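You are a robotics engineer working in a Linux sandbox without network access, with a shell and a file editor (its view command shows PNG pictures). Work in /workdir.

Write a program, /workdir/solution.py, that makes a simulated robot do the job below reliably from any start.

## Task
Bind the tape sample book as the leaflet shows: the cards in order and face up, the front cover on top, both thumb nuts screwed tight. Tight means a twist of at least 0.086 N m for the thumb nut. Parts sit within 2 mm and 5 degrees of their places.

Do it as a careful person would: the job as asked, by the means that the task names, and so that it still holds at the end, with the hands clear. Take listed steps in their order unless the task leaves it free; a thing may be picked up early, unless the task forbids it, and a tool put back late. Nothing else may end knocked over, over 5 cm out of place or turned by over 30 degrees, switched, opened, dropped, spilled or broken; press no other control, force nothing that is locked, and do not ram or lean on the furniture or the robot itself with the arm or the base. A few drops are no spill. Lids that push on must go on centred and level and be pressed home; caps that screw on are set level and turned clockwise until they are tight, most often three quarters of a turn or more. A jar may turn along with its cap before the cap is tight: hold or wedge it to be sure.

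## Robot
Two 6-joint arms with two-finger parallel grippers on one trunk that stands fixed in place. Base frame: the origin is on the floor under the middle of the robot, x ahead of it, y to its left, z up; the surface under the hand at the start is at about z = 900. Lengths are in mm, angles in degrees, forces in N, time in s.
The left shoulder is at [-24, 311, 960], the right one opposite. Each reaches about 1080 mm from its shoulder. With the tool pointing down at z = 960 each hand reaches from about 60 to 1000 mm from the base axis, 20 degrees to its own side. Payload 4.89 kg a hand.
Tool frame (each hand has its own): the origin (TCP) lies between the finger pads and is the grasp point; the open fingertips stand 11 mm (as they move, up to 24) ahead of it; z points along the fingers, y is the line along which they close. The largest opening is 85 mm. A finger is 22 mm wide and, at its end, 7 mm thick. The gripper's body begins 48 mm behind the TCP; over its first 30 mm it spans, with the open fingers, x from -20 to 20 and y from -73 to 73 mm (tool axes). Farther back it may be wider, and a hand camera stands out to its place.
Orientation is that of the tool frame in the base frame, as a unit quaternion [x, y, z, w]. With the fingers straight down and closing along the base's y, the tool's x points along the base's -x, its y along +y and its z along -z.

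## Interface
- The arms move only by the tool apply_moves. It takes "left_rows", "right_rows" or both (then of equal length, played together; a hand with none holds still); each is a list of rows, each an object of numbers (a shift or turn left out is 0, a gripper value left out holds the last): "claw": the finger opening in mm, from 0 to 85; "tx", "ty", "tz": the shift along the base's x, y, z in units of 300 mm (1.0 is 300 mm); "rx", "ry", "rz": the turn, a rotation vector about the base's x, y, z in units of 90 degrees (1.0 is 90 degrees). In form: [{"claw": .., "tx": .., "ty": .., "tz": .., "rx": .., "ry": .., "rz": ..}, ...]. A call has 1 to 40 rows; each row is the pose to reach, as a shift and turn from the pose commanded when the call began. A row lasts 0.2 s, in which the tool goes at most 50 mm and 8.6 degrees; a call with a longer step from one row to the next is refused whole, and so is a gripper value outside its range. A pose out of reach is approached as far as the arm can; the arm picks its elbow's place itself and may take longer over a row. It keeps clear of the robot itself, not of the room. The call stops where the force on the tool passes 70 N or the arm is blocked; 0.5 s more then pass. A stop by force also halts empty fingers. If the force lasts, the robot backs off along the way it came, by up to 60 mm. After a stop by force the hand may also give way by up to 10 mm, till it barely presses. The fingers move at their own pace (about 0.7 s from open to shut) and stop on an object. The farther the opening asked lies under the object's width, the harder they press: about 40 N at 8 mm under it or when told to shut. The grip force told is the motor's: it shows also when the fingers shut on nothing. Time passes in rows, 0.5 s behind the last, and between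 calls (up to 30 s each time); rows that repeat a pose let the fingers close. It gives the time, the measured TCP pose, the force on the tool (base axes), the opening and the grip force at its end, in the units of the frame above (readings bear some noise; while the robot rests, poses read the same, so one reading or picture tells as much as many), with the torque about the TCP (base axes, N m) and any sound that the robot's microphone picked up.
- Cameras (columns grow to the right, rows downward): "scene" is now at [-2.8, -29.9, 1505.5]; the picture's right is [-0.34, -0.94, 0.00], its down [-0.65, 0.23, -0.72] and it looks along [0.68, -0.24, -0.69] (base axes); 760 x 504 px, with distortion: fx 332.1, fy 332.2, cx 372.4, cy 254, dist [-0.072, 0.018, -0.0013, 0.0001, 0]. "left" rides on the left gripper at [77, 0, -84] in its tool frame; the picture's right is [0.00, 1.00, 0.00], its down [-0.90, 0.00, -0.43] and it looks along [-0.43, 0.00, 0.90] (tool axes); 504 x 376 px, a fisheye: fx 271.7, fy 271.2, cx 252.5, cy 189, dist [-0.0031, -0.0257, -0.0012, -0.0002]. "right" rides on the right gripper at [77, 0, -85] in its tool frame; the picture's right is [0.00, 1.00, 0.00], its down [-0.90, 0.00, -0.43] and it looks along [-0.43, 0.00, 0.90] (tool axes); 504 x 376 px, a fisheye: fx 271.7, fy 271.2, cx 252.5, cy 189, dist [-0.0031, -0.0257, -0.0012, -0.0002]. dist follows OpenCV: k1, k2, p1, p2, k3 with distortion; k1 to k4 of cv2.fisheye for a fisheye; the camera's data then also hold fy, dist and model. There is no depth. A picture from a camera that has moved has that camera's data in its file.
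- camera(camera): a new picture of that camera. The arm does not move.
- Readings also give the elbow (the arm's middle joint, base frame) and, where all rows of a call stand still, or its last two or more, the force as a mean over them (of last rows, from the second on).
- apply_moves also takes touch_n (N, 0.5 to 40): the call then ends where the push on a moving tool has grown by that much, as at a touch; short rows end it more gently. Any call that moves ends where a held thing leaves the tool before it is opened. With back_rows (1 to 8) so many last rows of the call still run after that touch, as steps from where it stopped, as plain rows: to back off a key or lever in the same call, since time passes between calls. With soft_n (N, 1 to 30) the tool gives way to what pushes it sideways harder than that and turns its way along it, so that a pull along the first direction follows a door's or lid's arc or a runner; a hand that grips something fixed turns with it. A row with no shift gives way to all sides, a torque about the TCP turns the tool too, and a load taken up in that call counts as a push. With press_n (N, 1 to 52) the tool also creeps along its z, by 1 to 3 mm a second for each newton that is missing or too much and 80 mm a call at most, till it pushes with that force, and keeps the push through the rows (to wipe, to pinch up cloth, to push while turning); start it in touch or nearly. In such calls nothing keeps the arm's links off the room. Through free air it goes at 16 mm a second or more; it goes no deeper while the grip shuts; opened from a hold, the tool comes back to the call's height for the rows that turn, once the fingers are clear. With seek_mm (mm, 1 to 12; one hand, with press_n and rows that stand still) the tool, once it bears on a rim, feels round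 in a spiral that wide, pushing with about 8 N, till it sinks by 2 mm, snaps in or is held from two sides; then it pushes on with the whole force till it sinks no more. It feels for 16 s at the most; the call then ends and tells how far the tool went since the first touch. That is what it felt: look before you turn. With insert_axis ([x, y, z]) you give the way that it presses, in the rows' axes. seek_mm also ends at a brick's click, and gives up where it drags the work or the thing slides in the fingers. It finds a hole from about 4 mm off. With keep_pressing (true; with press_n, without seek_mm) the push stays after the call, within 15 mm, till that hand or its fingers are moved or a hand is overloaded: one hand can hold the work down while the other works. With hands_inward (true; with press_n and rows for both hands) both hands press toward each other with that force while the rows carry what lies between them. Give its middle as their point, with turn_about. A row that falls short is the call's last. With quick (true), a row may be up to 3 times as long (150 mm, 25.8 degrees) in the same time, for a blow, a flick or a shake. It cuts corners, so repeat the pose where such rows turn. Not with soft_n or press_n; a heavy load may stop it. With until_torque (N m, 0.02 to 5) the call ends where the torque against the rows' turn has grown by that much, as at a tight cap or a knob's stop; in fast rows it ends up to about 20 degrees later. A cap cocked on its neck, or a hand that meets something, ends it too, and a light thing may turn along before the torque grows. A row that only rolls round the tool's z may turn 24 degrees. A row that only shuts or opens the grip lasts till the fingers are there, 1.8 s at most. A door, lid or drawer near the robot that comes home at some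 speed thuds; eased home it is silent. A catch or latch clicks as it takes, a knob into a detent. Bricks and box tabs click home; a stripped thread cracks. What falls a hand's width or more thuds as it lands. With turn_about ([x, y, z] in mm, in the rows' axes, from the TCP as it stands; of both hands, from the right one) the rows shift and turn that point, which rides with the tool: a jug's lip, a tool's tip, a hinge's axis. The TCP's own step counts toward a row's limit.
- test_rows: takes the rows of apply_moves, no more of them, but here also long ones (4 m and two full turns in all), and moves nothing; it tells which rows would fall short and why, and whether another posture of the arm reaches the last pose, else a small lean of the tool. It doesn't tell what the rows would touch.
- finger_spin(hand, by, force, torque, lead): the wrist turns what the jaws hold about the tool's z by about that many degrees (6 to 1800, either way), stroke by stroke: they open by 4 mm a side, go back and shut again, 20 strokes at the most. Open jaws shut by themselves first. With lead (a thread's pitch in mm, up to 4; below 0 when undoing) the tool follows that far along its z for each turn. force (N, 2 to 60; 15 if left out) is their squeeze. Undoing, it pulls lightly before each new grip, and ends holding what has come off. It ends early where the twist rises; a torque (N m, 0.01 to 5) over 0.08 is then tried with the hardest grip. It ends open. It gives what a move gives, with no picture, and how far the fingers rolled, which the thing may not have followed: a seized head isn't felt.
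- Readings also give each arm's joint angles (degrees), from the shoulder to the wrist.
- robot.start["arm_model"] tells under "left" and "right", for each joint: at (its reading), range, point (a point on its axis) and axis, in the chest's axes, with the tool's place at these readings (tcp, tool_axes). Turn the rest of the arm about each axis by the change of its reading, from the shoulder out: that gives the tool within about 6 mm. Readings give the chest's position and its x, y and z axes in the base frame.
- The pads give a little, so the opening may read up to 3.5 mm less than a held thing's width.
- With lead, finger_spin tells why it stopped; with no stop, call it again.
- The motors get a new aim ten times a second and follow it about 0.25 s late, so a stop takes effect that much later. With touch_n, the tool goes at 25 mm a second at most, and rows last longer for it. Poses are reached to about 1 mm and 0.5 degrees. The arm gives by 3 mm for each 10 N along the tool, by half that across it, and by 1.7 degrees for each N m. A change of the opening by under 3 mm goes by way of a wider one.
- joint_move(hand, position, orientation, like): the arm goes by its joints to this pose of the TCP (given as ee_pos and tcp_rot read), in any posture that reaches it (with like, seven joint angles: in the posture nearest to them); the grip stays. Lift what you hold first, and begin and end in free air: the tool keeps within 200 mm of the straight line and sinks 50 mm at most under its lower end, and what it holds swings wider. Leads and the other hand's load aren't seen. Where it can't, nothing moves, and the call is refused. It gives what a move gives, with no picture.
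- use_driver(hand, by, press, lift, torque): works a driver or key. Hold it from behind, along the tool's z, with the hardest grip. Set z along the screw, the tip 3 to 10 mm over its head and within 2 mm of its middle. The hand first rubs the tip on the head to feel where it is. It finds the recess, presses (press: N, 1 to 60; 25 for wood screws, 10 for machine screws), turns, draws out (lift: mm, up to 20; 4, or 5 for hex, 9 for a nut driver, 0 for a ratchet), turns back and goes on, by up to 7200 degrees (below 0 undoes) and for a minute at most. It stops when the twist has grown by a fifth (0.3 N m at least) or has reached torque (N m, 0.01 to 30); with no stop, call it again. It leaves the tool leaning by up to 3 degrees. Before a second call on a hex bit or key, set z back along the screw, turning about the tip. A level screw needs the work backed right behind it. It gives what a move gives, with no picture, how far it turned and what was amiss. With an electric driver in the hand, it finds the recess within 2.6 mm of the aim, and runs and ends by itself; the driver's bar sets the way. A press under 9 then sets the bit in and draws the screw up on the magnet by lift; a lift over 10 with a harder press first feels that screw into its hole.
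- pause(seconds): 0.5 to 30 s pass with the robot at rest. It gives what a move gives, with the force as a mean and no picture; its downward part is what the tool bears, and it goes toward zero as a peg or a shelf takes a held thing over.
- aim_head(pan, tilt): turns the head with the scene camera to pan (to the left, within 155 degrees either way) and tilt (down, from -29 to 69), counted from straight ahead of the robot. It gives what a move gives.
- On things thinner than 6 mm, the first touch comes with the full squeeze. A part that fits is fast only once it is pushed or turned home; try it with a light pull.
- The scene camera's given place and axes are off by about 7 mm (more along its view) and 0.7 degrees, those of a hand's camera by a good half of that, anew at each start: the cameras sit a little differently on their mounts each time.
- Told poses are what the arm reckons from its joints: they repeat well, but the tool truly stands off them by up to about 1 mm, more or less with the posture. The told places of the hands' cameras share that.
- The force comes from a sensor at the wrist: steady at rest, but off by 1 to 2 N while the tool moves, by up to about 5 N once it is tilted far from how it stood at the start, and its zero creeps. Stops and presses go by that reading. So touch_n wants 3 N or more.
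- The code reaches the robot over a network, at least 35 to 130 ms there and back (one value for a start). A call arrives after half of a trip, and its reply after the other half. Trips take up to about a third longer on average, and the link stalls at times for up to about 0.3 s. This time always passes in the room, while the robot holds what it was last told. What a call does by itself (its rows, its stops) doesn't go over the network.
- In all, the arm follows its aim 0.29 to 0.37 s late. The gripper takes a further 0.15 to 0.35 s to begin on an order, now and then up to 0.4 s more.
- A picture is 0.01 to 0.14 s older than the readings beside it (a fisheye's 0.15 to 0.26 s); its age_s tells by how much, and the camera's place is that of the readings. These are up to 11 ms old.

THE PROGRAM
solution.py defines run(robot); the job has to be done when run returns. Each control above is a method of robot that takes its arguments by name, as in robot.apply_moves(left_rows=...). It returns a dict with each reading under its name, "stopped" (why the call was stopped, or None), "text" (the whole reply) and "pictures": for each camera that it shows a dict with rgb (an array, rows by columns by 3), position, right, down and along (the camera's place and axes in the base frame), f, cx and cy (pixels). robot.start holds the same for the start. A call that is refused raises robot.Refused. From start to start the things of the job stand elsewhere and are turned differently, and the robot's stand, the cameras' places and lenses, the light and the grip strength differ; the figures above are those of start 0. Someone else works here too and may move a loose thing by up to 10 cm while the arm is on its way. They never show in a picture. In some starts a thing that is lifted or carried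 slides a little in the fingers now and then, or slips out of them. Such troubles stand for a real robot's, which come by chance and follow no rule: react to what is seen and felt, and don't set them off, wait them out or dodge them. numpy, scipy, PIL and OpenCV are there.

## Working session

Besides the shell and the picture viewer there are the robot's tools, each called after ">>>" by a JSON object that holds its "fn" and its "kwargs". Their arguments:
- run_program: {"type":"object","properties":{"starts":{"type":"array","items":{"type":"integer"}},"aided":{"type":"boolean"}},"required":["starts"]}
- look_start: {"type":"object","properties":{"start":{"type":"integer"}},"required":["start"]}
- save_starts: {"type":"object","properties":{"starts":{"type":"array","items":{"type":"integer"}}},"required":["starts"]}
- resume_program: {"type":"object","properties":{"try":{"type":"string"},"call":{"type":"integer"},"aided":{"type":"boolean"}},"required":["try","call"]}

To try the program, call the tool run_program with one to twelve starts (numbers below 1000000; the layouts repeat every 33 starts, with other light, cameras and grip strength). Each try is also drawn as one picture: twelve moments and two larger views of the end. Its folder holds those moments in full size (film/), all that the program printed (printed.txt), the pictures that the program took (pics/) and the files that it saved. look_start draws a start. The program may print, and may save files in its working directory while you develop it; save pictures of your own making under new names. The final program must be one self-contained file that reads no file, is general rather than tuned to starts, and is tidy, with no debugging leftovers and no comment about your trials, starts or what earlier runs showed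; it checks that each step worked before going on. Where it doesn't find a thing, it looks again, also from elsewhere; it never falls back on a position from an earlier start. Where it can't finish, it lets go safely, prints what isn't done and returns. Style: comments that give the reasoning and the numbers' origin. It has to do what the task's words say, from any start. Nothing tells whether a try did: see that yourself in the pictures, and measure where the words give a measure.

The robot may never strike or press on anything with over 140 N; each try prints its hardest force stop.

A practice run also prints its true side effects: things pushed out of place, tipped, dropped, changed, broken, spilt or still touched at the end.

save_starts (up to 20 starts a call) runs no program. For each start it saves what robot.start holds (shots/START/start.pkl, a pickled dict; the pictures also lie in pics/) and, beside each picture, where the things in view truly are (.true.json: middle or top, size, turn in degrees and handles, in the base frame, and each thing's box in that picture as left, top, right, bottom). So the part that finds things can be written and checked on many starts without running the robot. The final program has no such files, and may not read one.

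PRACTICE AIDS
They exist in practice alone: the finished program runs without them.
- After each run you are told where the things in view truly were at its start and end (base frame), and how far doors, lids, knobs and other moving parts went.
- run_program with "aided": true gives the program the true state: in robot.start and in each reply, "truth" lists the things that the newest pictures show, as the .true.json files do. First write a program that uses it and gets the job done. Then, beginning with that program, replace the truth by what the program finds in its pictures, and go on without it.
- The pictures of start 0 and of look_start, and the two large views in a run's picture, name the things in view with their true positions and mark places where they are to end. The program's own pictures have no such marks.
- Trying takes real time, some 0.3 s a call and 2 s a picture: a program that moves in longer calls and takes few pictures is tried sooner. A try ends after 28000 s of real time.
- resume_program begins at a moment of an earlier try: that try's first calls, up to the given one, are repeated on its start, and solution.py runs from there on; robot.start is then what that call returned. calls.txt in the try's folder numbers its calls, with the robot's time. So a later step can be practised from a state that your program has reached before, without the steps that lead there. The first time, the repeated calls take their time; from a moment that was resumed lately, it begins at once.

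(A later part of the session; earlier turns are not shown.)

```bash
cd /workdir; cat src/10_parts.py src/20_vision.py
```

```text
import copy
import functools
import itertools

import cv2
import numpy as np
from scipy.optimize import least_squares
from scipy.spatial.transform import Rotation

# --------------------------------------------------------------------------
# The parts. Sizes (mm) are measured in rectified pictures of the hand camera.
# A sheet (card or cover) has its frame in the middle of its top face: x along
# it, y towards the spine (the edge with the holes), z up.
# --------------------------------------------------------------------------
CARDS = ("red", "orange", "yellow", "green", "blue", "purple", "pink")  # leaflet, steps 2 to 8
ORDER = ("back",) + CARDS + ("front",)                                  # steps 1 to 9
HALF_LENGTH, HALF_WIDTH = 75.0, 26.0
THICK = {name: 3.0 if name in CARDS else 4.0 for name in ORDER}
TAB_X = {name: 19.5 * (i - 3) for i, name in enumerate(CARDS)}          # index tabs on the fore-edge
TAB_HALF, TAB_OUT = 8.0, 7.0
POSTS = np.array([[-50.0, 17.0, 0.0], [50.0, 17.0, 0.0]])               # the holes lie there too
TABLE_Z = 900.0
POST_TOP = TABLE_Z + 37.0
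RAIL_TOP = TABLE_Z + 14.0
NUT_RADIUS, NUT_HEIGHT, NUT_COLLAR = 8.6, 12.0, 4.0                     # the knurled head sits on a collar
NUT_PITCH = 0.8                                                         # of an M5 thread, as on a 5 mm post
# Height of each sheet's top face in the finished book.
LEVEL = dict(zip(ORDER, TABLE_Z + np.cumsum([THICK[name] for name in ORDER])))


# --------------------------------------------------------------------------
# Poses are 4 x 4 matrices in the base frame.
# --------------------------------------------------------------------------
def pose(position=(0.0, 0.0, 0.0), axes=np.eye(3)):
    matrix = np.eye(4)
    matrix[:3, :3], matrix[:3, 3] = axes, position
    return matrix


def turn(axis, degrees):
    return cv2.Rodrigues(np.radians(degrees) * np.eye(3)["xyz".index(axis)])[0]


def rotvec(axes):
    return Rotation.from_matrix(axes).as_rotvec(degrees=True)


def nudge(values):
    """The pose for a shift (three values, mm) and a rotation vector (three values, degrees)."""
    return pose(values[:3], cv2.Rodrigues(np.radians(values[3:6]))[0])


def shifted(frame, x=0.0, y=0.0, z=0.0):
    return pose((x, y, z)) @ frame


def at_height(frame, z):
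    return shifted(frame, z=z - frame[2, 3])


def lying(x, y, z, yaw):
    return pose((x, y, z), turn("z", yaw))


def place(frame, points):
    return np.asarray(points, float) @ frame[:3, :3].T + frame[:3, 3]


def inverse(frame):
    return np.linalg.inv(frame)


def bearing(vector):
    return np.degrees(np.arctan2(vector[1], vector[0]))


def yaw_of(frame):
    return bearing(frame[:, 0])


def tilt_of(frame):
    return np.degrees(np.arccos(np.clip(frame[2, 2], -1.0, 1.0)))


def levelled(frame, z):
    return lying(frame[0, 3], frame[1, 3], z, yaw_of(frame))


def wrap(degrees):
    return (degrees + 180.0) % 360.0 - 180.0


def grid(xs, ys, z=0.0):
    x, y = np.meshgrid(xs, ys)
    return np.stack([x, y, np.full(x.shape, float(z))], axis=-1)


def around(frame, reach):
    """The window (x from, x to, y from, y to) round a place."""
    x, y = frame[:2, 3]
    return x - reach, x + reach, y - reach, y + reach


def hole_gap(one, other):
    """How far the worse pair of holes of two sheets lies apart, seen from above."""
    return np.linalg.norm((place(one, POSTS) - place(other, POSTS))[:, :2], axis=1).max()


def finger_reach(opening):
    """How far the fingertips stand ahead of the TCP. They swing on 57 mm links, from
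    11 mm when open to 24 mm when shut."""
    return -32.5 + np.sqrt(57.0 ** 2 - (opening / 2.0 - 5.5) ** 2)


# --------------------------------------------------------------------------
# Pictures
# --------------------------------------------------------------------------
# Colours as (log R/G, log B/G) less the same of the table's wood. Taken so, they
# stay within about 0.1 whatever the light, the shadows and the colour cast.
HUES = {"wood": (0.0, 0.0), "grey": (-0.25, 0.50), "red": (0.80, 0.38), "orange": (0.38, -0.23),
        "yellow": (0.0, -0.58), "green": (-0.75, -0.19), "purple": (0.13, 1.08),
        "pink": (0.31, 0.59), "blue": (-0.51, 0.99), "navy": (-0.39, 0.77)}
HUE_SPREAD = 0.13
# Both covers and the blue card count as one colour; their print tells them apart.
BLUISH = ("back", "front", "blue")


def tone_table(strength):
    """The camera squeezes highlights, which pales them; this table undoes that."""
    value = np.arange(256) / 255.0
    linear = np.where(value < 0.04045, value / 12.92, ((value + 0.055) / 1.055) ** 2.4)
    return ((linear / (1.0 - strength * linear) + 0.004) ** (1 / 2.2)).astype(np.float32)


# At 0.7 shade scales all channels alike; at 0.4 the blur of an edge is even on both sides.
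HUE_TONE, EDGE_TONE = tone_table(0.7), tone_table(0.4)


def sample(image, pixels):
    pixels = pixels.astype(np.float32)
    rows = pixels.reshape(-1, pixels.shape[-2], 2)
    values = cv2.remap(image, rows[..., 0], rows[..., 1], cv2.INTER_LINEAR)
    return values.reshape(pixels.shape[:-1] + image.shape[2:])


class Optics:
    """What all pictures of the hand camera share: the error of its told place (shift, turn)
    and lens (focal length and bend in percent, centre in pixels), and the wood's hue."""

    def __init__(self):
        self.error = np.zeros(10)
        self.wood = None


class View:
    """One picture of the hand camera, with the tool's pose and opening at that moment."""

    def __init__(self, picture, tool, opening, optics):
        axes = np.array([picture["right"], picture["down"], picture["along"]], float).T
        # The picture's own position stands about 1 mm off the TCP's readings, which the moves
        # go by. So the camera is placed from the TCP, at its told mount (camera axes here).
        self.told = pose(tool[:3, 3] + axes @ (0.0, -33.2, -109.1), Rotation.from_matrix(axes).as_matrix())
        self.focal = np.array([picture["f"], picture["fy"]], float)
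        self.centre = np.array([picture["cx"], picture["cy"]], float)
        self.dist = np.array(picture["dist"], float)
        self.tool, self.opening, self.optics = tool, opening, optics
        rgb = np.asarray(picture["rgb"], np.uint8)
        self.smooth, self.mixing = (cv2.GaussianBlur(tone[rgb], (0, 0), 0.7) for tone in (HUE_TONE, EDGE_TONE))
        logs = np.log(self.smooth)
        self.raw_hue = logs[..., [0, 2]] - logs[..., [1]]
        self.free = self._free_of_hand()
        self._chances = None

    def eye(self):
        return (self.told @ nudge(self.optics.error))[:3, 3]

    def project(self, points, error=None):
        """Pixels of points in the base frame, by OpenCV's fisheye model."""
        error = self.optics.error if error is None else error
        camera = self.told @ nudge(error)
        seen = (points - camera[:3, 3]) @ camera[:3, :3]
        radius = np.hypot(seen[..., 0], seen[..., 1]) + 1e-9
        angle = np.arctan2(radius, seen[..., 2])
        square, k = angle ** 2, self.dist
        bent = angle * (1 + square * (k[0] + error[7] / 100 + square * (k[1] + square * (k[2] + square * k[3]))))
        focal = self.focal * (1 + error[6] / 100)
        return seen[..., :2] * (bent / radius)[..., None] * focal + self.centre + error[8:10]

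    def _free_of_hand(self):
        """1 where the picture shows the room, 0 on the gripper and outside the lens circle."""
        height, width = self.smooth.shape[:2]
        free = np.zeros((height, width), np.uint8)
        cv2.circle(free, tuple(int(c) for c in self.centre), 262, 1, -1)
        free[:2], free[-2:], free[:, :2], free[:, -2:] = 0, 0, 0, 0
        half, tip = self.opening / 2, finger_reach(self.opening)
        # Each part is the hull of its sections (half size in x, y from, y to, z), tool axes.
        parts = [[(10, y, y + 10, -48), (24, y, y + 10, -80)] for y in range(-40, 40, 10)]
        for side in (-1, 1):
            knuckle = (14, side * (half - 1), side * (half + 32), tip - 42)
            parts.append([(11, side * half, side * (half + 8), tip), (11, side * half, side * (half + 14), tip - 38)])
            parts.append([knuckle, (20, side * (half - 1), side * (half + 8), tip - 46), (20, side * 11, side * 50, -56)])
        hand = np.zeros_like(free)
        for sections in parts:
            corners = [(sign * x, y, z) for x, *ys, z in sections for y in ys for sign in (-1, 1)]
            pixels = self.project(place(self.tool, corners)).round().astype(np.int32)
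            cv2.fillConvexPoly(hand, cv2.convexHull(pixels), 1)
        free[cv2.dilate(hand, np.ones((11, 11), np.uint8)) > 0] = 0
        return free.astype(np.float32)

    def without(self, rim):
        """This view, less what the points of rim enclose (a thing in the hand)."""
        hidden = np.zeros(self.free.shape, np.uint8)
        cv2.fillConvexPoly(hidden, cv2.convexHull(self.project(rim).round().astype(np.int32)), 1)
        other = copy.copy(self)
        other.free = self.free * (cv2.dilate(hidden, np.ones((9, 9), np.uint8)) == 0)
        return other

    def shows(self, points):
        return sample(self.free, self.project(points)) > 0.99

    def hue(self):
        return self.raw_hue - self.optics.wood

    def chance(self, colour):
        """For each pixel, how likely it has this colour (or that of this sheet)."""
        if self._chances is None:
            hue = self.hue()
            cost = np.stack([((hue - h) ** 2).sum(-1) for h in HUES.values()]) / (2 * HUE_SPREAD ** 2)
            odds = np.exp(cost.min(0) - cost)
            self._chances = dict(zip(HUES, (odds / odds.sum(0)).astype(np.float32)))
            self._chances["bluish"] = self._chances["blue"] + self._chances["navy"]
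        return self._chances["bluish" if colour in BLUISH else colour]


def wood_hue(views):
    """The table fills most of the pictures, so its hue is the commonest warm, bright one."""
    hues = []
    for view in views:
        level = view.smooth[..., 1]
        bright = (view.free > 0) & (level > np.median(level[view.free > 0]))
        hues.append(view.raw_hue[bright & (view.raw_hue[..., 1] < -0.2)][::5])
    hues = np.concatenate(hues)
    mode = np.median(hues, axis=0)
    for radius in (0.3, 0.2, 0.12, 0.12):
        mode = np.median(hues[np.linalg.norm(hues - mode, axis=1) < radius], axis=0)
    return mode


def from_above(views, layer, points):
    """layer(view) drawn onto a level grid of points and averaged over the views.
    Also tells where any view saw the grid."""
    total, weight = np.zeros(points.shape[:2], np.float32), np.zeros(points.shape[:2], np.float32)
    for view in views:
        pixels = view.project(points)
        ray = view.eye() - points
        steepness = np.clip(ray[..., 2] / np.linalg.norm(ray, axis=-1), 0, 1)
        share = (sample(view.free, pixels) * steepness ** 4).astype(np.float32)
        total += share * sample(layer(view), pixels)
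        weight += share
    return total / np.maximum(weight, 1e-4), weight > 0.01


# --------------------------------------------------------------------------
# Finding sheets: a template gives the rough place, the outline the exact one.
# --------------------------------------------------------------------------
def rough_sheets(views, name, window, z, count):
    """The best few places for a sheet of this colour at height z, within
    window = (x from, x to, y from, y to). The spine's side is still open."""
    step, rim = 2.5, 90.0
    xs, ys = np.arange(window[0] - rim, window[1] + rim, step), np.arange(window[2] - rim, window[3] + rim, step)
    colour, _ = from_above(views, lambda view: view.chance(name), grid(xs, ys, z))
    cell = grid(np.arange(-rim, rim + 1, step), np.arange(-rim, rim + 1, step))
    best, best_yaw = np.full(colour.shape, -1.0, np.float32), np.zeros(colour.shape)
    for yaw in np.arange(0.0, 180.0, 5.0):
        local = np.abs(cell @ turn("z", yaw))
        outside = np.maximum(local[..., 0] - HALF_LENGTH, local[..., 1] - HALF_WIDTH)
        # The print pales the middle of a sheet, so its border counts most.
        inner = np.where(outside < -7, 0.3, 1.0) * (outside < 0)
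        around = (outside > 2) & (outside < 10)
        score = cv2.filter2D(colour, -1, (inner / inner.sum() - around / around.sum()).astype(np.float32))
        best_yaw[score > best] = yaw
        best = np.maximum(best, score)
    margin = int(rim / step)
    best[:margin], best[-margin:], best[:, :margin], best[:, -margin:] = -1, -1, -1, -1
    found = []
    while len(found) < count and best.max() > 0.15:
        row, column = np.unravel_index(best.argmax(), best.shape)
        found.append(lying(xs[column], ys[row], z, best_yaw[row, column]))
        cv2.circle(best, (int(column), int(row)), int(40 / step), -1.0, -1)
    return found


def outline(name):
    """Points on a sheet's top edge and their outward normals, clear of corners and tab."""
    points = []
    for x in np.arange(-69.0, 70.0, 3.0):
        points.append((x, HALF_WIDTH, 0, 0, 1, 0))
        if abs(x - TAB_X.get(name, 999)) > TAB_HALF + 3:
            points.append((x, -HALF_WIDTH, 0, 0, -1, 0))
    for y, side in itertools.product(np.arange(-21.0, 22.0, 2.0), (-1, 1)):
        points.append((side * HALF_LENGTH, y, 0, side, 0, 0))
    points = np.array(points, float)
    return points[:, :3], points[:, 3:]


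class Edges:
    """Where one view shows the outline of a sheet that lies about at frame (within reach mm)."""

    def __init__(self, view, name, frame, reach):
        points, normals = outline(name)
        pixels = view.project(place(frame, points))
        along = view.project(place(frame, points + np.cross(normals, (0, 0, 1)))) - pixels
        along /= np.linalg.norm(along, axis=1, keepdims=True)
        across = along[:, ::-1] * (1, -1)
        scale = ((view.project(place(frame, points + normals)) - pixels) * across).sum(1)
        across *= np.sign(scale)[:, None]
        # A side face in view is a dimmer strip of the same colour. It moves the edge
        # outward by about a third of its width and makes it less sure.
        side = np.maximum(((view.project(place(frame, points - (0, 0, THICK[name]))) - pixels) * across).sum(1), 0)
        points[side > 0, 2] = -THICK[name] / 3
        pixels += across * side[:, None] / 3

        def profile(image, offsets):
            lines = pixels[:, None] + offsets[..., None] * across[:, None]
            return sum(sample(image, lines + shift * along[:, None]) for shift in (-1, 0, 1)) / 3

        # First, to a pixel or so: where the sheet's colour ends.
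        limit = np.maximum(np.abs(scale) * reach, 2.0)
        offsets = np.arange(-np.ceil(limit.max()), np.ceil(limit.max()) + 0.1, 0.5)
        inside, outside = (sum(profile(view.chance(name), offsets + sign * d) for d in (1, 2, 3)) / 3 for sign in (-1, 1))
        step = np.where(np.abs(offsets) <= limit[:, None], inside - outside, 0)
        rough = offsets[step.argmax(1)][:, None]
        near = np.arange(-4.0, 4.1, 0.5)
        self.visible = int((profile(view.free, near[None]) > 0.99).all(1).sum())
        found = (step.max(1) > 0.3) & (profile(view.free, rough + near) > 0.99).all(1)

        # Then exactly: mix the channels so that what lies beyond the edge cancels, lit or
        # shaded. What is left is the sheet alone, and its steepest fall is the edge.
        light = profile(view.mixing, rough + near).astype(float)
        own, beyond = light[:, near <= -2.5].mean(1), light[:, near >= 2]
        clutter = np.einsum("nsi,nsj->nij", beyond, beyond) / beyond.shape[1]
        clutter += (0.05 * np.linalg.norm(own, axis=1) + 0.003)[:, None, None] ** 2 * np.eye(3)
        mix = np.linalg.solve(clutter, own[..., None])[..., 0]
        sheet = np.einsum("nsi,ni->ns", light, mix) / ((own * mix).sum(1, keepdims=True) + 1e-9)
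        fall = sheet[:, :-2] - sheet[:, 2:]
        best = fall[:, 2:-2].argmax(1) + 2
        left, middle, right = (fall[np.arange(len(fall)), best + i] for i in (-1, 0, 1))
        found &= (middle >= np.maximum(left, right)) & (middle > 0.12)
        offset = rough[:, 0] + near[best + 1] + 0.25 * (left - right) / np.minimum(left - 2 * middle + right, -1e-9)
        self.view, self.points, self.normals, self.across = view, points[found], normals[found], across[found]
        self.pixels = (pixels + offset[:, None] * across)[found]
        self.trust = 1 / np.hypot(1.0, 0.7 * side[found])

    def misses(self, frame, swell, error=None):
        """Pixels by which the outline of a sheet at frame misses these edges, weighted by
        trust. Blur makes a sheet look larger or smaller all round, by swell pixels."""
        miss = self.view.project(place(frame, self.points), error) - self.pixels
        return ((miss * self.across).sum(1) + swell) * self.trust


class Fit:
    """A sheet's pose fitted to its outline in some views. slack tells how far its height (mm)
    and tilt (degrees) may be expected to differ from the guess, reach how far off the guess is."""

    def __init__(self, views, name, guess, slack=(10.0, 8.0), reach=5.0):
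        self.name, self.frame = name, guess
        spread = np.array([30.0, 30.0, slack[0], slack[1], slack[1], 15.0, 0.15])
        values = np.zeros(7)
        for search in (reach, reach * 0.6, reach * 0.3, 1.0):
            self.edges = [Edges(view, name, self.frame, search) for view in views]
            soft = max(0.4, search / 3)

            def residuals(v):
                miss = np.concatenate([edges.misses(guess @ nudge(v), v[6]) for edges in self.edges])
                # Cauchy's loss keeps false edges from pulling; half a pixel is the noise.
                return np.r_[np.sign(miss) * soft * np.sqrt(np.log1p((miss / soft) ** 2)) / 0.5, v / spread]

            values = least_squares(residuals, values, max_nfev=15).x
            self.frame = guess @ nudge(values)
        close = [np.abs(edges.misses(self.frame, values[6])) < 1.0 for edges in self.edges]
        normals = np.concatenate([edges.normals[c] for edges, c in zip(self.edges, close)])
        self.share = len(normals) / max(1, sum(edges.visible for edges in self.edges))
        self.sides = [int((normals @ n > 0.5).sum()) for n in ((1, 0, 0), (-1, 0, 0), (0, 1, 0), (0, -1, 0))]
        # Most of what is in view must agree. Three sides fix the place; with all four, it is this sheet whole.
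        self.good = self.share > 0.55 and min(max(self.sides[:2]), *self.sides[2:]) >= 4
        self.whole = self.good and min(self.sides) >= 4


def print_contrast(views, frame, xs):
    """How much paler a sheet is near its fore-edge than near its spine, over these xs. The
    print lies off the middle, so this is above zero only for the right face, rightly turned."""
    steps = []
    for view in views:
        palest = np.log(view.smooth.min(axis=2))
        fore, spine = (place(frame, grid(xs, side * np.arange(12.0, 19.0, 2.0))) for side in (-1, 1))
        step = sample(palest, view.project(fore)).mean(0) - sample(palest, view.project(spine)).mean(0)
        steps.extend(step[view.shows(fore).all(0) & view.shows(spine).all(0)])
    return float(np.median(steps)) if len(steps) >= 4 else 0.0


def post_evidence(views, frame):
    """The share of the posts' length that differs from what lies beside it in the picture."""
    hits = []
    for view, foot in itertools.product(views, place(frame, POSTS)):
        axis = np.array([(foot[0], foot[1], z) for z in np.arange(TABLE_Z + 8, POST_TOP, 2.0)])
        aside = np.cross(foot - view.eye(), (0, 0, 1))
        aside *= 5.5 / (np.linalg.norm(aside) + 1e-9)
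        middle, left, right = (np.log(sample(view.smooth, view.project(axis + s * aside))) for s in (0, -1, 1))
        odd = np.minimum(np.linalg.norm(middle - left, axis=1), np.linalg.norm(middle - right, axis=1))
        hits.extend(odd[view.shows(axis)] > 0.2)
    return float(np.mean(hits)) if hits else 0.0


HALF_TURN = pose(axes=turn("z", 180))


def identify(views, name, frame):
    """frame turned so that its y points to the spine, if the sheet there is this one, face up."""
    middle, ends = np.arange(-35.0, 36.0, 2.5), np.r_[-66.0:-53.0:2.0, 54.0:67.0:2.0]
    pale = print_contrast(views, frame, middle)
    if name == "back":
        posts = [post_evidence(views, side) for side in (frame, frame @ HALF_TURN)]
        if abs(pale) > 0.1 or abs(posts[0] - posts[1]) < 0.15:
            return None
        return frame if posts[0] > posts[1] else frame @ HALF_TURN
    if abs(pale) < 0.06:
        return None
    frame = frame if pale > 0 else frame @ HALF_TURN
    if name in BLUISH:
        # The front cover's label leaves its ends bare; a card's print runs all along.
        labelled = print_contrast(views, frame, ends) < 0.3 * abs(pale)
        if labelled != (name == "front"):
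            return None
    return frame


def find_sheet(views, name, window, heights):
    """The pose of this sheet within window, lying face up at about one of the heights, or None."""
    for z in heights:
        for guess in rough_sheets(views, name, window, z, 4 if name in BLUISH else 2):
            # The view that shows most of the sheet, and most steeply, is the one to trust.
            rim = place(guess, outline(name)[0])
            ranked = sorted(views, key=lambda v: np.linalg.norm(v.eye() - guess[:3, 3]) / (v.shows(rim).mean() + 0.01) ** 3)
            for view in ranked[:2]:
                fit = Fit([view], name, guess, reach=7.0)
                frame = identify([view], name, fit.frame) if fit.whole else None
                if frame is not None:
                    fit = Fit([view], name, frame, reach=2.0)
                    if fit.whole:
                        return fit.frame
    return None


def calibrate(optics, views, sheets):
    """Sets the camera's error from views of sheets (name: rough pose) that lie still and level.
    Turning the hand between views shows where the camera sits about the tool's axis; the
    sheets' known size and height give the rest. Returns the mean miss in pixels."""
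    sightings = []
    for (name, frame), view in itertools.product(sheets.items(), views):
        if view.shows(place(frame, outline(name)[0])).mean() > 0.7:
            fit = Fit([view], name, frame, slack=(4.0, 1.0), reach=9.0)
            if fit.whole:
                sightings.append((list(sheets).index(name), fit.edges[0]))
    frames = list(sheets.values())
    # Expected errors: the mount's as told, the lens's a guess. Each sheet may shift and turn.
    spread = np.r_[4, 4, 4, 0.4, 0.4, 0.4, 0.4, 0.2, 1, 1, np.tile([20, 20, 0.2, 5, 0.5], len(frames))]

    def misses(values):
        moved = [(f @ lying(*v[:4]), v[4]) for f, v in zip(frames, values[10:].reshape(-1, 5))]
        return np.concatenate([edges.misses(*moved[i], values[:10]) for i, edges in sightings])

    if len(sightings) < 4:
        return np.inf
    values = np.r_[optics.error, np.zeros(5 * len(frames))]
    for soft in (3.0, 0.5):
        # Neighbouring edge points err together, so they count as if their noise were 2 pixels.
        values = least_squares(lambda v: np.r_[misses(v), 2.0 * v / spread], values, loss="soft_l1", f_scale=soft,
                               x_scale=spread, max_nfev=25).x
    optics.error = values[:10]
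    return float(np.abs(misses(values)).mean())


def find_leaflet(views, window):
    """The line (y, x from, x to) on which the leaflet stands to the right of the parts, or None.
    Its white lower margin is the first long run of paper met from the left."""
    step = 4.0
    xs, ys = np.arange(window[0], window[1], step), np.arange(window[3], window[2] - 150, -step)
    paper, _ = from_above(views, lambda view: view.chance("grey"), grid(xs, ys, TABLE_Z))
    # It may stand a few degrees askew, so look through a band 24 mm deep.
    paper = cv2.dilate((paper > 0.6).astype(np.uint8), np.ones((6, 5), np.uint8), anchor=(2, 0))
    for y, row in zip(ys, paper):
        runs = np.flatnonzero(np.diff(np.r_[0, row, 0])).reshape(-1, 2)
        for first, last in runs:
            if (last - first) * step > 350:
                return y - 12.0, xs[first], xs[last - 1]
    return None


# --------------------------------------------------------------------------
# Finding nuts. A nut's frame lies in the middle of its underside, z up.
# --------------------------------------------------------------------------
def brass(view):
    """Brass is a deeper yellow than the wood, by 0.2 to 0.6 on this scale."""
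    hue = view.hue()
    return (0.5 * hue[..., 0] - hue[..., 1]).astype(np.float32)


def rough_nuts(views, window):
    """Places within window where a disc of a nut's size stands out, the clearest first."""
    step = 1.5
    points = grid(np.arange(window[0], window[1], step), np.arange(window[2], window[3], step), TABLE_Z + 9.0)
    # A glare turns the top white, so any hue counts that is not the wood's.
    odd, _ = from_above(views, lambda view: np.clip(np.abs(brass(view)) / 0.3, 0, 1), points)
    radius = np.linalg.norm(grid(np.arange(-21.0, 22.0, step), np.arange(-21.0, 22.0, step)), axis=-1)
    disc, ring = radius < NUT_RADIUS - 2, (radius > NUT_RADIUS + 5) & (radius < NUT_RADIUS + 11)
    score = cv2.filter2D(odd, -1, (disc / disc.sum() - ring / ring.sum()).astype(np.float32))
    found = []
    while len(found) < 30 and score.max() > 0.25:
        row, column = np.unravel_index(score.argmax(), score.shape)
        found.append(lying(*points[row, column, :2], TABLE_Z, 0.0))
        cv2.circle(score, (int(column), int(row)), int(16 / step), -1.0, -1)
    return found


class NutFit:
    """A nut's place fitted to its silhouette in one view. Its height and tilt stay as guessed."""

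    def __init__(self, view, guess, reach=5.0):
        angles = np.radians(np.arange(0.0, 360.0, 6.0))
        normals = np.column_stack([np.cos(angles), np.sin(angles)])
        rims = np.vstack([np.column_stack([NUT_RADIUS * normals, np.full(len(angles), z)]) for z in (NUT_COLLAR, NUT_HEIGHT)])
        image, self.frame = brass(view), guess
        for search in (reach, reach / 2, 1.2, 1.2):
            # The silhouette's point for each direction in the picture is the farthest of both rims.
            pixels = view.project(place(self.frame, rims))
            pixels = pixels[(normals @ pixels.T).argmax(1)]
            middle, *moved = view.project(place(self.frame, (0, 0, NUT_HEIGHT / 2)) + np.array([(0, 0, 0), (1, 0, 0), (0, 1, 0)]))
            per_mm = (np.array(moved) - middle).T
            limit = search * np.linalg.norm(per_mm, axis=0).mean()
            offsets = np.arange(-limit, limit + 0.01, 0.25)

            def profile(layer, shift):
                return sample(layer, pixels[:, None] + (offsets + shift)[:, None] * normals[:, None])

            fall = profile(image, -1.0) + profile(image, -2.0) - profile(image, 1.0) - profile(image, 2.0)
            shown = sample(view.free, pixels[None])[0] > 0.99
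            fall *= profile(view.free, 2.0) > 0.99
            offset, found = offsets[fall.argmax(1)], shown & (fall.max(1) > 0.12)
            # Unknowns: the shift in x and y, and the swell by blur (pixels, hardly one).
            rows = np.column_stack([normals @ per_mm, np.ones(len(normals))])
            values = least_squares(lambda v: np.r_[(rows @ v - offset)[found], v * (0.02, 0.02, 3.0)], np.zeros(3),
                                   loss="cauchy", f_scale=max(0.6, limit / 4)).x
            self.frame = shifted(self.frame, *values[:2])
        agree = found & (np.abs(rows @ values - offset) < 1.2)
        self.share = agree.sum() / max(shown.sum(), 1)
        self.good = agree.sum() >= 12 and self.share > 0.6
```

```bash
cd /workdir; cat src/30_arm.py src/40_plan.py
```

```text
# --------------------------------------------------------------------------
# The arms
# --------------------------------------------------------------------------
DOWN = np.diag([-1.0, 1.0, -1.0])      # fingers down, camera on the robot's side
# From robot.start["arm_model"], for the right arm: the base joint's place, the wrist's offset to
# the left of the arm's plane, upper arm plus forearm, and the two wrist links.
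ARM_BASE = np.array([60.0, -420.0, 960.0])
WRIST_OFFSET, ARM_LENGTH, WRIST_LINK, TOOL_LENGTH = 134.0, 817.0, 100.0, 242.0
ROLL_LIMIT = 175.0
# The shoulder's housing hangs level with the table top. With the base joint turned outward by
# 30 degrees it meets the edge of a table that stands as near as the robot's stand allows.
BASE_LIMIT = -28.0
# The fingertips travel at this height: over the posts with their nuts, and no higher.
TRAVEL_Z = POST_TOP + 18.0


class Trouble(Exception):
    """A step did not work; the message says why."""


def hand_boxes(opening):
    """One half of the hand (y above 0) as boxes in tool axes, each as two opposite corners:
    fingertip, finger, knuckle, links, body with wrist, camera."""
    half, tip = opening / 2, finger_reach(opening)
    return np.array([[(-11, half, tip - 15), (11, half + 8, tip)],
                     [(-11, half, tip - 38), (11, half + 14, tip - 15)],
                     [(-20, 0, -78), (20, half + 32, tip - 38)],
                     [(-12, 0, -80), (12, max(half + 32, 62), -40)],
                     [(-40, 0, -290), (40, 40, -78)],
                     [(40, 0, -115), (100, 25, -65)]], float)


@functools.lru_cache(maxsize=64)
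def hand_points(opening):
    """Points all over the hand, in tool axes."""
    shares = np.array(list(itertools.product((0, 1), (0, 1), np.linspace(0, 1, 5))))
    points = np.vstack([low + shares * (high - low) for low, high in hand_boxes(opening)])
    return np.vstack([points, points * (1, -1, 1)])


def hand_gap(tool, opening, points):
    """How near the hand at tool comes to any of these points."""
    local = place(inverse(tool), points)[:, None]
    local[..., 1] = np.abs(local[..., 1])
    boxes = hand_boxes(opening)
    outside = np.maximum(np.maximum(boxes[:, 0] - local, local - boxes[:, 1]), 0)
    return np.linalg.norm(outside, axis=-1).min(initial=np.inf)


def tip_height(tool, opening):
    """The height of the fingers' lowest corner; a finger is 22 mm wide and 7 mm thick."""
    return (tool[2, 3] + finger_reach(opening) * tool[2, 2]
            - 11.0 * abs(tool[2, 0]) - (opening / 2 + 7.0) * abs(tool[2, 1]))


def tips_at(x, y, z, opening, yaw, lean=0.0, azimuth=0.0):
    """The tool's pose with the fingertips over (x, y) and their lowest corner at height z. The hand
    is turned from DOWN by yaw; then its wrist leans towards azimuth."""
    axes = turn("z", azimuth) @ turn("y", lean) @ turn("z", yaw - azimuth) @ DOWN
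    tool = pose((x, y, z) - finger_reach(opening) * axes[:, 2], axes)
    return shifted(tool, z=z - tip_height(tool, opening))


class Hand:
    """One arm: where its tool is, where it may go, and its moves."""

    def __init__(self, robot, side):
        self.robot, self.side, self.leaflet = robot, side, None
        self.mirror = np.diag([1.0, 1.0 if side == "right" else -1.0, 1.0, 1.0])
        self._note(robot.start)

    def _note(self, reply, aim=None):
        """Takes the readings and returns why the call stopped. Rows count from the commanded
        pose (aim), which the tool misses by a chance 0.5 mm; so a reading corrects the aim by
        a quarter only, unless it is far off or the call was stopped."""
        def reading(name):
            return reply[f"{self.side}_{name}"]

        self.tool = pose(reading("ee_pos"), Rotation.from_quat(reading("tcp_rot")).as_matrix())
        self.opening, self.force, self.moment = reading("grip_width"), reading("ft_force"), reading("moment")
        self.aim = self.tool
        if aim is not None and not reply["stopped"]:
            off = inverse(aim) @ self.tool
            shift, swing = off[:3, 3], rotvec(off[:3, :3])
            if np.linalg.norm(shift) < 2.0 and np.linalg.norm(swing) < 1.2:
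                self.aim = aim @ nudge(np.r_[shift, swing] / 4)
        return reply["stopped"]

    def tip_z(self):
        return tip_height(self.tool, self.opening)

    # ---- where the arm can go --------------------------------------------
    def posture(self, tool):
        """For a tool pose: the base joint, the roll joint, and where the forearm ends.
        The left arm is worked out as the right one's mirror image."""
        tool = self.mirror @ tool @ self.mirror
        wrist = tool[:3, 3] - TOOL_LENGTH * tool[:3, 2]
        dx, dy = wrist[:2] - ARM_BASE[:2]
        base = np.arctan2(dy, dx) - np.arcsin(min(1.0, WRIST_OFFSET / np.hypot(dx, dy)))
        left = np.array([-np.sin(base), np.cos(base), 0.0])
        link = np.cross(left, tool[:3, 2])
        link /= np.linalg.norm(link)
        roll = np.arctan2(np.cross(link, tool[:3, 0]) @ tool[:3, 2], link @ tool[:3, 0])
        return np.degrees(base), np.degrees(roll), wrist + WRIST_LINK * link - WRIST_OFFSET * left

    def can_be(self, tool, opening, spare=1.0):
        """Whether the arm reaches tool clear of its limits, the table's edge and the leaflet.
        Plans ask for more to spare than the moves that carry them out."""
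        base, roll, forearm = self.posture(tool)
        if (base < BASE_LIMIT - 1 + spare or abs(roll) > ROLL_LIMIT - 1 - 2 * spare
                or np.linalg.norm(forearm - ARM_BASE) > ARM_LENGTH - 4 - 6 * spare):
            return False
        if self.leaflet is None:
            return True
        # The leaflet's face leans back by 36 degrees. The forearm's end is a ball of 70 mm.
        y, x_from, x_to = self.leaflet
        points = np.vstack([place(tool, hand_points(opening)), self.mirror[:3, :3] @ forearm])
        before = 0.81 * (points[:, 1] - y) + 0.59 * (points[:, 2] - TABLE_Z)
        beside = np.maximum(x_from - points[:, 0], points[:, 0] - x_to)
        gaps = np.hypot(np.maximum(before, 0), np.maximum(beside, 0))
        return bool(min(gaps.min(), gaps[-1] - 70.0) > 3 + 3 * spare)

    def way(self, start, goal, step=40.0, swing=7.5):
        """Poses from start to goal, at most step mm and swing degrees apart, easing in and out.
        The roll goes the way that the wrist's stops allow, which may be the long one."""
        cross = np.cross(start[:3, 2], goal[:3, 2])
        lean = cross * np.arcsin(min(1.0, np.linalg.norm(cross))) / (np.linalg.norm(cross) + 1e-12)
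        roll = yaw_of((cv2.Rodrigues(lean)[0] @ start[:3, :3]).T @ goal[:3, :3])
        (base0, roll0, _), (base1, roll1, _) = self.posture(start), self.posture(goal)
        by_joints = ((roll1 - base1) - (roll0 - base0)) * self.mirror[1, 1]
        roll = by_joints + wrap(roll - by_joints)
        shift = goal[:3, 3] - start[:3, 3]
        count = max(np.linalg.norm(shift) / step, np.hypot(np.degrees(np.linalg.norm(lean)), roll) / swing)
        strides = np.ones(max(1, int(np.ceil(count))))
        if len(strides) > 1:
            strides = np.r_[0.5, strides[1:], 0.5]
        return [pose(start[:3, 3] + t * shift, cv2.Rodrigues(t * lean)[0] @ start[:3, :3] @ turn("z", t * roll))
                for t in np.cumsum(strides) / strides.sum()]

    def can_follow(self, frames, opening, spare=1.0):
        rolls = [self.posture(frame)[1] for frame in frames]
        return np.abs(np.diff(rolls)).max(initial=0) < 90 and all(self.can_be(f, opening, spare) for f in frames)

    # ---- moves -----------------------------------------------------------
    def play(self, frames, claw=None, **options):
        """Runs through these tool poses. Returns why it stopped early, or None."""
        # 20 rows turn by 150 degrees at most, so no rotation vector wraps round.
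        for first in range(0, len(frames), 20):
            rows, part = [], frames[first:first + 20]
            for frame in part:
                values = np.r_[(frame[:3, 3] - self.aim[:3, 3]) / 300, rotvec(frame[:3, :3] @ self.aim[:3, :3].T) / 90]
                rows.append(dict(zip(("tx", "ty", "tz", "rx", "ry", "rz"), values.tolist())))
                if claw is not None:
                    rows[-1]["claw"] = float(claw)
            stopped = self._note(self.robot.apply_moves(**{f"{self.side}_rows": rows}, **options), part[-1])
            if stopped:
                return stopped
        return None

    def follow(self, frames, claw=None):
        """Plays poses through free air. It rests at the end, since pictures are 0.25 s old."""
        stopped = self.play(frames + frames[-1:], claw)
        if stopped or np.linalg.norm(self.tool[:3, 3] - frames[-1][:3, 3]) > 14.0:
            raise Trouble(stopped or f"the {self.side} arm fell short")

    def move(self, goal, claw=None, step=40.0, swing=7.5):
        self.follow(self.way(self.aim, goal, step, swing), claw)

    def rise(self, by, step=15.0):
        self.move(shifted(self.aim, z=by), step=step)

    def lower(self, goal, step, force=4.0):
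        """Goes down to goal, or until something bears; returns how far above goal it ends.
        The force reading is noisy in motion, so a touch counts when it comes twice at one height."""
        for _ in range(8):
            before = self.tool[2, 3]
            stopped = self.play(self.way(self.aim, goal, step), touch_n=force)
            if not stopped or before - self.tool[2, 3] < 0.6:
                break
        return self.tool[2, 3] - goal[2, 3]

    def set_claw(self, opening):
        self.play([self.aim] * 2, np.clip(opening, 0.0, 85.0))

    def travel(self, goal, claw=None, step=40.0):
        """Up to the travel height, across, and down to goal. A large turn is made well to the
        left of the leaflet, and as far left as the shoulder needs."""
        opening = self.opening if claw is None else claw
        swing = np.linalg.norm(rotvec(self.aim[:3, :3].T @ goal[:3, :3]))
        if np.linalg.norm((goal - self.aim)[:2, 3]) < 4.0 and swing < 4.0:
            return self.move(goal, claw, step=15.0)

        def raised(tool):
            return shifted(tool, z=max(0.0, TRAVEL_Z - tip_height(tool, min(opening, self.opening))))

        start, end = raised(self.aim), raised(goal)
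        routes = [[start, end]] if swing < 25 else []
        height = max(start[2, 3], end[2, 3]) + 5
        for left, near in itertools.product((0.0, 60.0, 120.0, 180.0), (end, start)):
            y = near[1, 3] if self.leaflet is None else max(near[1, 3], self.leaflet[0] + 110.0)
            hub = (np.clip(near[0, 3], 450.0, 750.0), y + left, height)
            routes.append([start, pose(hub, start[:3, :3]), pose(hub, end[:3, :3]), end])
        if start[2, 3] > self.aim[2, 3] + 1.0:
            self.move(start, step=15.0)
        for route in routes:
            stops = [self.aim] + route[1:] + [goal]
            legs = [self.way(a, b, step) for a, b in zip(stops, stops[1:]) if not np.allclose(a, b, atol=1e-6)]
            frames = [frame for leg in legs for frame in leg + leg[-1:]][:-1] or [goal]
            if self.can_follow(frames, opening, spare=0.0):
                return self.follow(frames, claw)
        raise Trouble("there is no clear way for the arm")

    def press(self, depth):
        """Aims this much deeper than the surface that the tool touches; the arm's give makes the force."""
        goal = shifted(self.aim, z=-depth)
        if not self.play(self.way(self.aim, goal, step=2.5) + [goal]):
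            self.aim = goal

    def spin(self, degrees, torque):
        """Turns a nut clockwise, following its thread. Returns why it stopped early, or None."""
        return self._note(self.robot.finger_spin(hand=self.side, by=degrees, force=15, torque=torque, lead=NUT_PITCH))

    def rest(self):
        """Stands still for a moment, which gives steady force readings."""
        self._note(self.robot.pause(seconds=0.6), self.aim)


# --------------------------------------------------------------------------
# Plans: how to take hold of things. Obstacles are clouds of points.
# --------------------------------------------------------------------------
CARRY_Z = TRAVEL_Z + 10.0       # of a carried sheet's top face; the fingertips are 4 to 10 mm under it
NUT_OPENING = 32.0              # 7 mm to spare on each side of a nut
NUT_TIPS = 4.0                  # the fingertips hold a nut this far above its underside, by its head
FREE_STROKE, HELD_STROKE = 180, 120     # degrees: finger_spin's full stroke, and one that is asked for singly


def sheet_points(name, frame):
    body = grid(np.linspace(-HALF_LENGTH, HALF_LENGTH, 26), np.linspace(-HALF_WIDTH, HALF_WIDTH, 8)).reshape(-1, 3)
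    tab = [(TAB_X[name] + x, -HALF_WIDTH - TAB_OUT, 0) for x in (-TAB_HALF, 0, TAB_HALF) if name in CARDS]
    return place(frame, np.vstack([body, *tab]))


def rail_points(frame):
    """The rest's two rails under a card that lies on it: 10 mm wide, and as long as the cards' spacing."""
    points = place(frame, grid((-57.0, -47.0, 47.0, 57.0), np.linspace(-44.0, 44.0, 12)).reshape(-1, 3))
    points[:, 2] = RAIL_TOP
    return points


def nut_points(frame):
    return place(frame, [turn("z", angle) @ (NUT_RADIUS, 0, NUT_HEIGHT) for angle in range(0, 360, 30)])


def fingers_fit(tool, opening, obstacles):
    """Whether the hand keeps off the table, and 3 mm aside of the obstacles. Fingertips may
    graze the top of a thing, as they must to pick a card off it."""
    return tip_height(tool, opening) > TABLE_Z - 0.8 and hand_gap(tool, opening, obstacles - (0, 0, 4.0)) > 3.0


class Grip:
    """The fingers take a sheet by its long edges. flip tells at which end the camera is, pitch
    (degrees) how the hand leans along the sheet and along (mm) where the pads hold it. They
    reach 3 mm and more under it, or, where it lies flat on something, just to its underside."""

    def __init__(self, name, flip, pitch, along, shallow):
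        axes = turn("y", pitch) @ turn("z", 0 if flip else 180) @ DOWN
        depth = THICK[name] + (0.5 if shallow else 3.0 + abs(pitch) / 12)
        # A leaning pad crosses the sheet's edge with one corner; lower is that corner's side.
        lower, slope, sunk = np.sign(pitch) or 1.0, np.tan(np.radians(abs(pitch))), depth - THICK[name] / 2
        half = (min(sunk / (slope + 1e-9), 22.0 * np.cos(np.radians(pitch))) + sunk * slope) / 2
        # The pad must bear on 10 mm of the edge, and clear the index tab or bear squarely on it.
        from_tab = abs(along - TAB_X.get(name, 999))
        on_tab = from_tab <= max(half - 5.0, 3.0)
        self.sound = half > 5.0 and (on_tab or from_tab >= TAB_HALF + half + 3.0)
        self.width = 2 * HALF_WIDTH + TAB_OUT * on_tab
        self.opening = self.width + 16.0
        corner = np.array([along + lower * (half - sunk * slope), -TAB_OUT / 2 * on_tab, -depth])
        tip = corner - lower * 11.0 * turn("y", pitch)[:, 0]
        self.tool = pose(tip - finger_reach(self.width - 2) * axes[:, 2], axes)      # in the sheet's frame
        self.cost = abs(pitch) + abs(along) / 3 + 3 * on_tab + 2 * flip + 60 * shallow


@functools.lru_cache(maxsize=None)
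def grips(name):
    """All sound grips on a sheet, the plainest first."""
    choices = itertools.product((0, 1), range(-36, 37, 3), range(-30, 31, 3), (False, True))
    return sorted((grip for grip in itertools.starmap(functools.partial(Grip, name), choices) if grip.sound),
                  key=lambda grip: grip.cost)


def usable_grips(hand, name, frame, obstacles, spare=1.0):
    """The grips with which the hand can pick up a sheet at frame, the plainest first."""
    for grip in grips(name):
        tool = frame @ grip.tool
        if (all(hand.can_be(t, grip.opening, spare) for t in (tool, at_height(frame, CARRY_Z) @ grip.tool))
                and all(fingers_fit(tool, opening, obstacles) for opening in (grip.width, grip.opening))):
            yield grip


def serves(hand, grip, name, book, spare=1.0):
    """Whether a sheet in this grip can be brought down on the book."""
    low, high = (at_height(book, z) @ grip.tool for z in (LEVEL[name] + 3.0, CARRY_Z))
    camera_z = place(low, (77.0, 0.0, -85.0))[2]
    return camera_z > RAIL_TOP + 40.0 and hand.can_be(low, grip.opening, spare) and hand.can_be(high, grip.opening, spare)


def plan_rake(hand, frame, distance, obstacles):
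    """Tool poses between which two fingertips, 60 mm apart, draw a card sideways to the robot's left.
    A hand that leans that way reaches nearer to the shoulder than one that grips."""
    left = frame[:3, 1] * np.sign(frame[1, 1])
    for lean in range(25, 51, 5):
        # The fingers' leading edge starts 10 mm short of the card; the camera is on the upper side.
        x, y, z = frame[:3, 3] - left * (HALF_WIDTH + 10.0 + 11.0 * np.cos(np.radians(lean)))
        start = tips_at(x, y, max(z - 6.0, TABLE_Z), 60.0, bearing(left), lean, bearing(left))
        end = shifted(start, *(left[:2] * (distance + 7.0)))
        if (all(hand.can_be(tool, 60.0) for tool in (start, end, shifted(start, z=TRAVEL_Z - z + 6.0)))
                and fingers_fit(start, 60.0, obstacles)):
            return start, end
    return None


def plan_slide(hand, book, obstacles, suits):
    """The shortest slide of the book to a pose that suits: the tool's pose at its start and its
    end, and the book's pose then. It keeps 8 mm from the obstacles, and right of their leftmost
    one, beyond which the table ends."""
    def clear(frame):
        outside = np.abs(place(inverse(frame), obstacles)[:, :2]) - (HALF_LENGTH, HALF_WIDTH + TAB_OUT)
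        return outside.max(axis=1).min() > 8.0

    shifts = itertools.product(range(-40, 41, 20), range(-20, 161, 20), range(-90, 91, 15))
    for dx, dy, dyaw in sorted(shifts, key=lambda s: np.hypot(s[0], s[1]) + abs(s[2]))[1:]:
        path = [shifted(book @ lying(0, 0, 0, t * dyaw), t * dx, t * dy) for t in np.linspace(0, 1, 9)]
        if sheet_points("back", path[-1])[:, 1].max() > obstacles[:, 1].max() + 25.0 or not all(map(clear, path[2:])):
            continue
        for flip in (180.0, 0.0):
            tools = [tips_at(*frame[:2, 3], TABLE_Z + 0.5, 2 * HALF_WIDTH, yaw_of(frame) + flip) for frame in path]
            if hand.can_follow(tools, 76.0) and fingers_fit(tools[0], 76.0, obstacles) and suits(path[-1]):
                return tools[0], tools[-1], path[-1]
    return None


def strokes(hand, book, post, stroke):
    """Ways to stand for turning the nut on a post: the hand's first yaw, and its poses over a stroke.
    finger_spin rolls clockwise from there, and up to 15 degrees more where it tightens."""
    x, y, z = place(book, POSTS[post])
    for yaw in sorted(range(-180, 180, 15), key=lambda yaw: abs(yaw - 90)):
        tools = [tips_at(x, y, z + NUT_TIPS, 2 * NUT_RADIUS, yaw - a) for a in range(-15, stroke + 31, 15)]
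        if hand.can_follow(tools, NUT_OPENING):
            yield yaw, tools


def plan_hold(right, left, book, post, spare=1.0):
    """Where the left fingertips press on the cover while the right hand turns the nut on this
    post, and the right hand's first yaw. The robot doesn't keep its hands apart, so the plan does:
    the left one presses on the far corner, leans away, and turns its slim side to the right one."""
    far, nut = -np.sign(POSTS[post, 0]), place(book, POSTS[post])
    corner, ways = place(book, (far * 60.0, -12.0, 0.0)), None
    # Beyond these slants from the book's length it would lean over the other nut or the right hand.
    for slant, lean in itertools.product(sorted(range(-105, 61, 15), key=abs), (35.0, 40.0)):
        towards = book[:3, :3] @ (turn("z", slant)[:, 0] * (far, 1, 1))
        away = corner + 50.0 * towards - nut
        tool = tips_at(*corner, 0.0, bearing(away) + 180.0, lean, bearing(towards))
        approach = [tool] + [shifted(tool, z=20.0) @ pose((0, 0, -back)) for back in (0, 40, 80, 120)]
        if not left.can_follow(approach, 0.0, spare):
            continue
        ways = list(strokes(right, book, post, HELD_STROKE)) if ways is None else ways
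        for yaw, tools in ways:
            swept = np.vstack([place(t, hand_points(NUT_OPENING)) for t in tools])
            if all(hand_gap(t, 0.0, swept) > 12.0 + 2 * spare for t in approach):
                return tool, yaw
    return None
```

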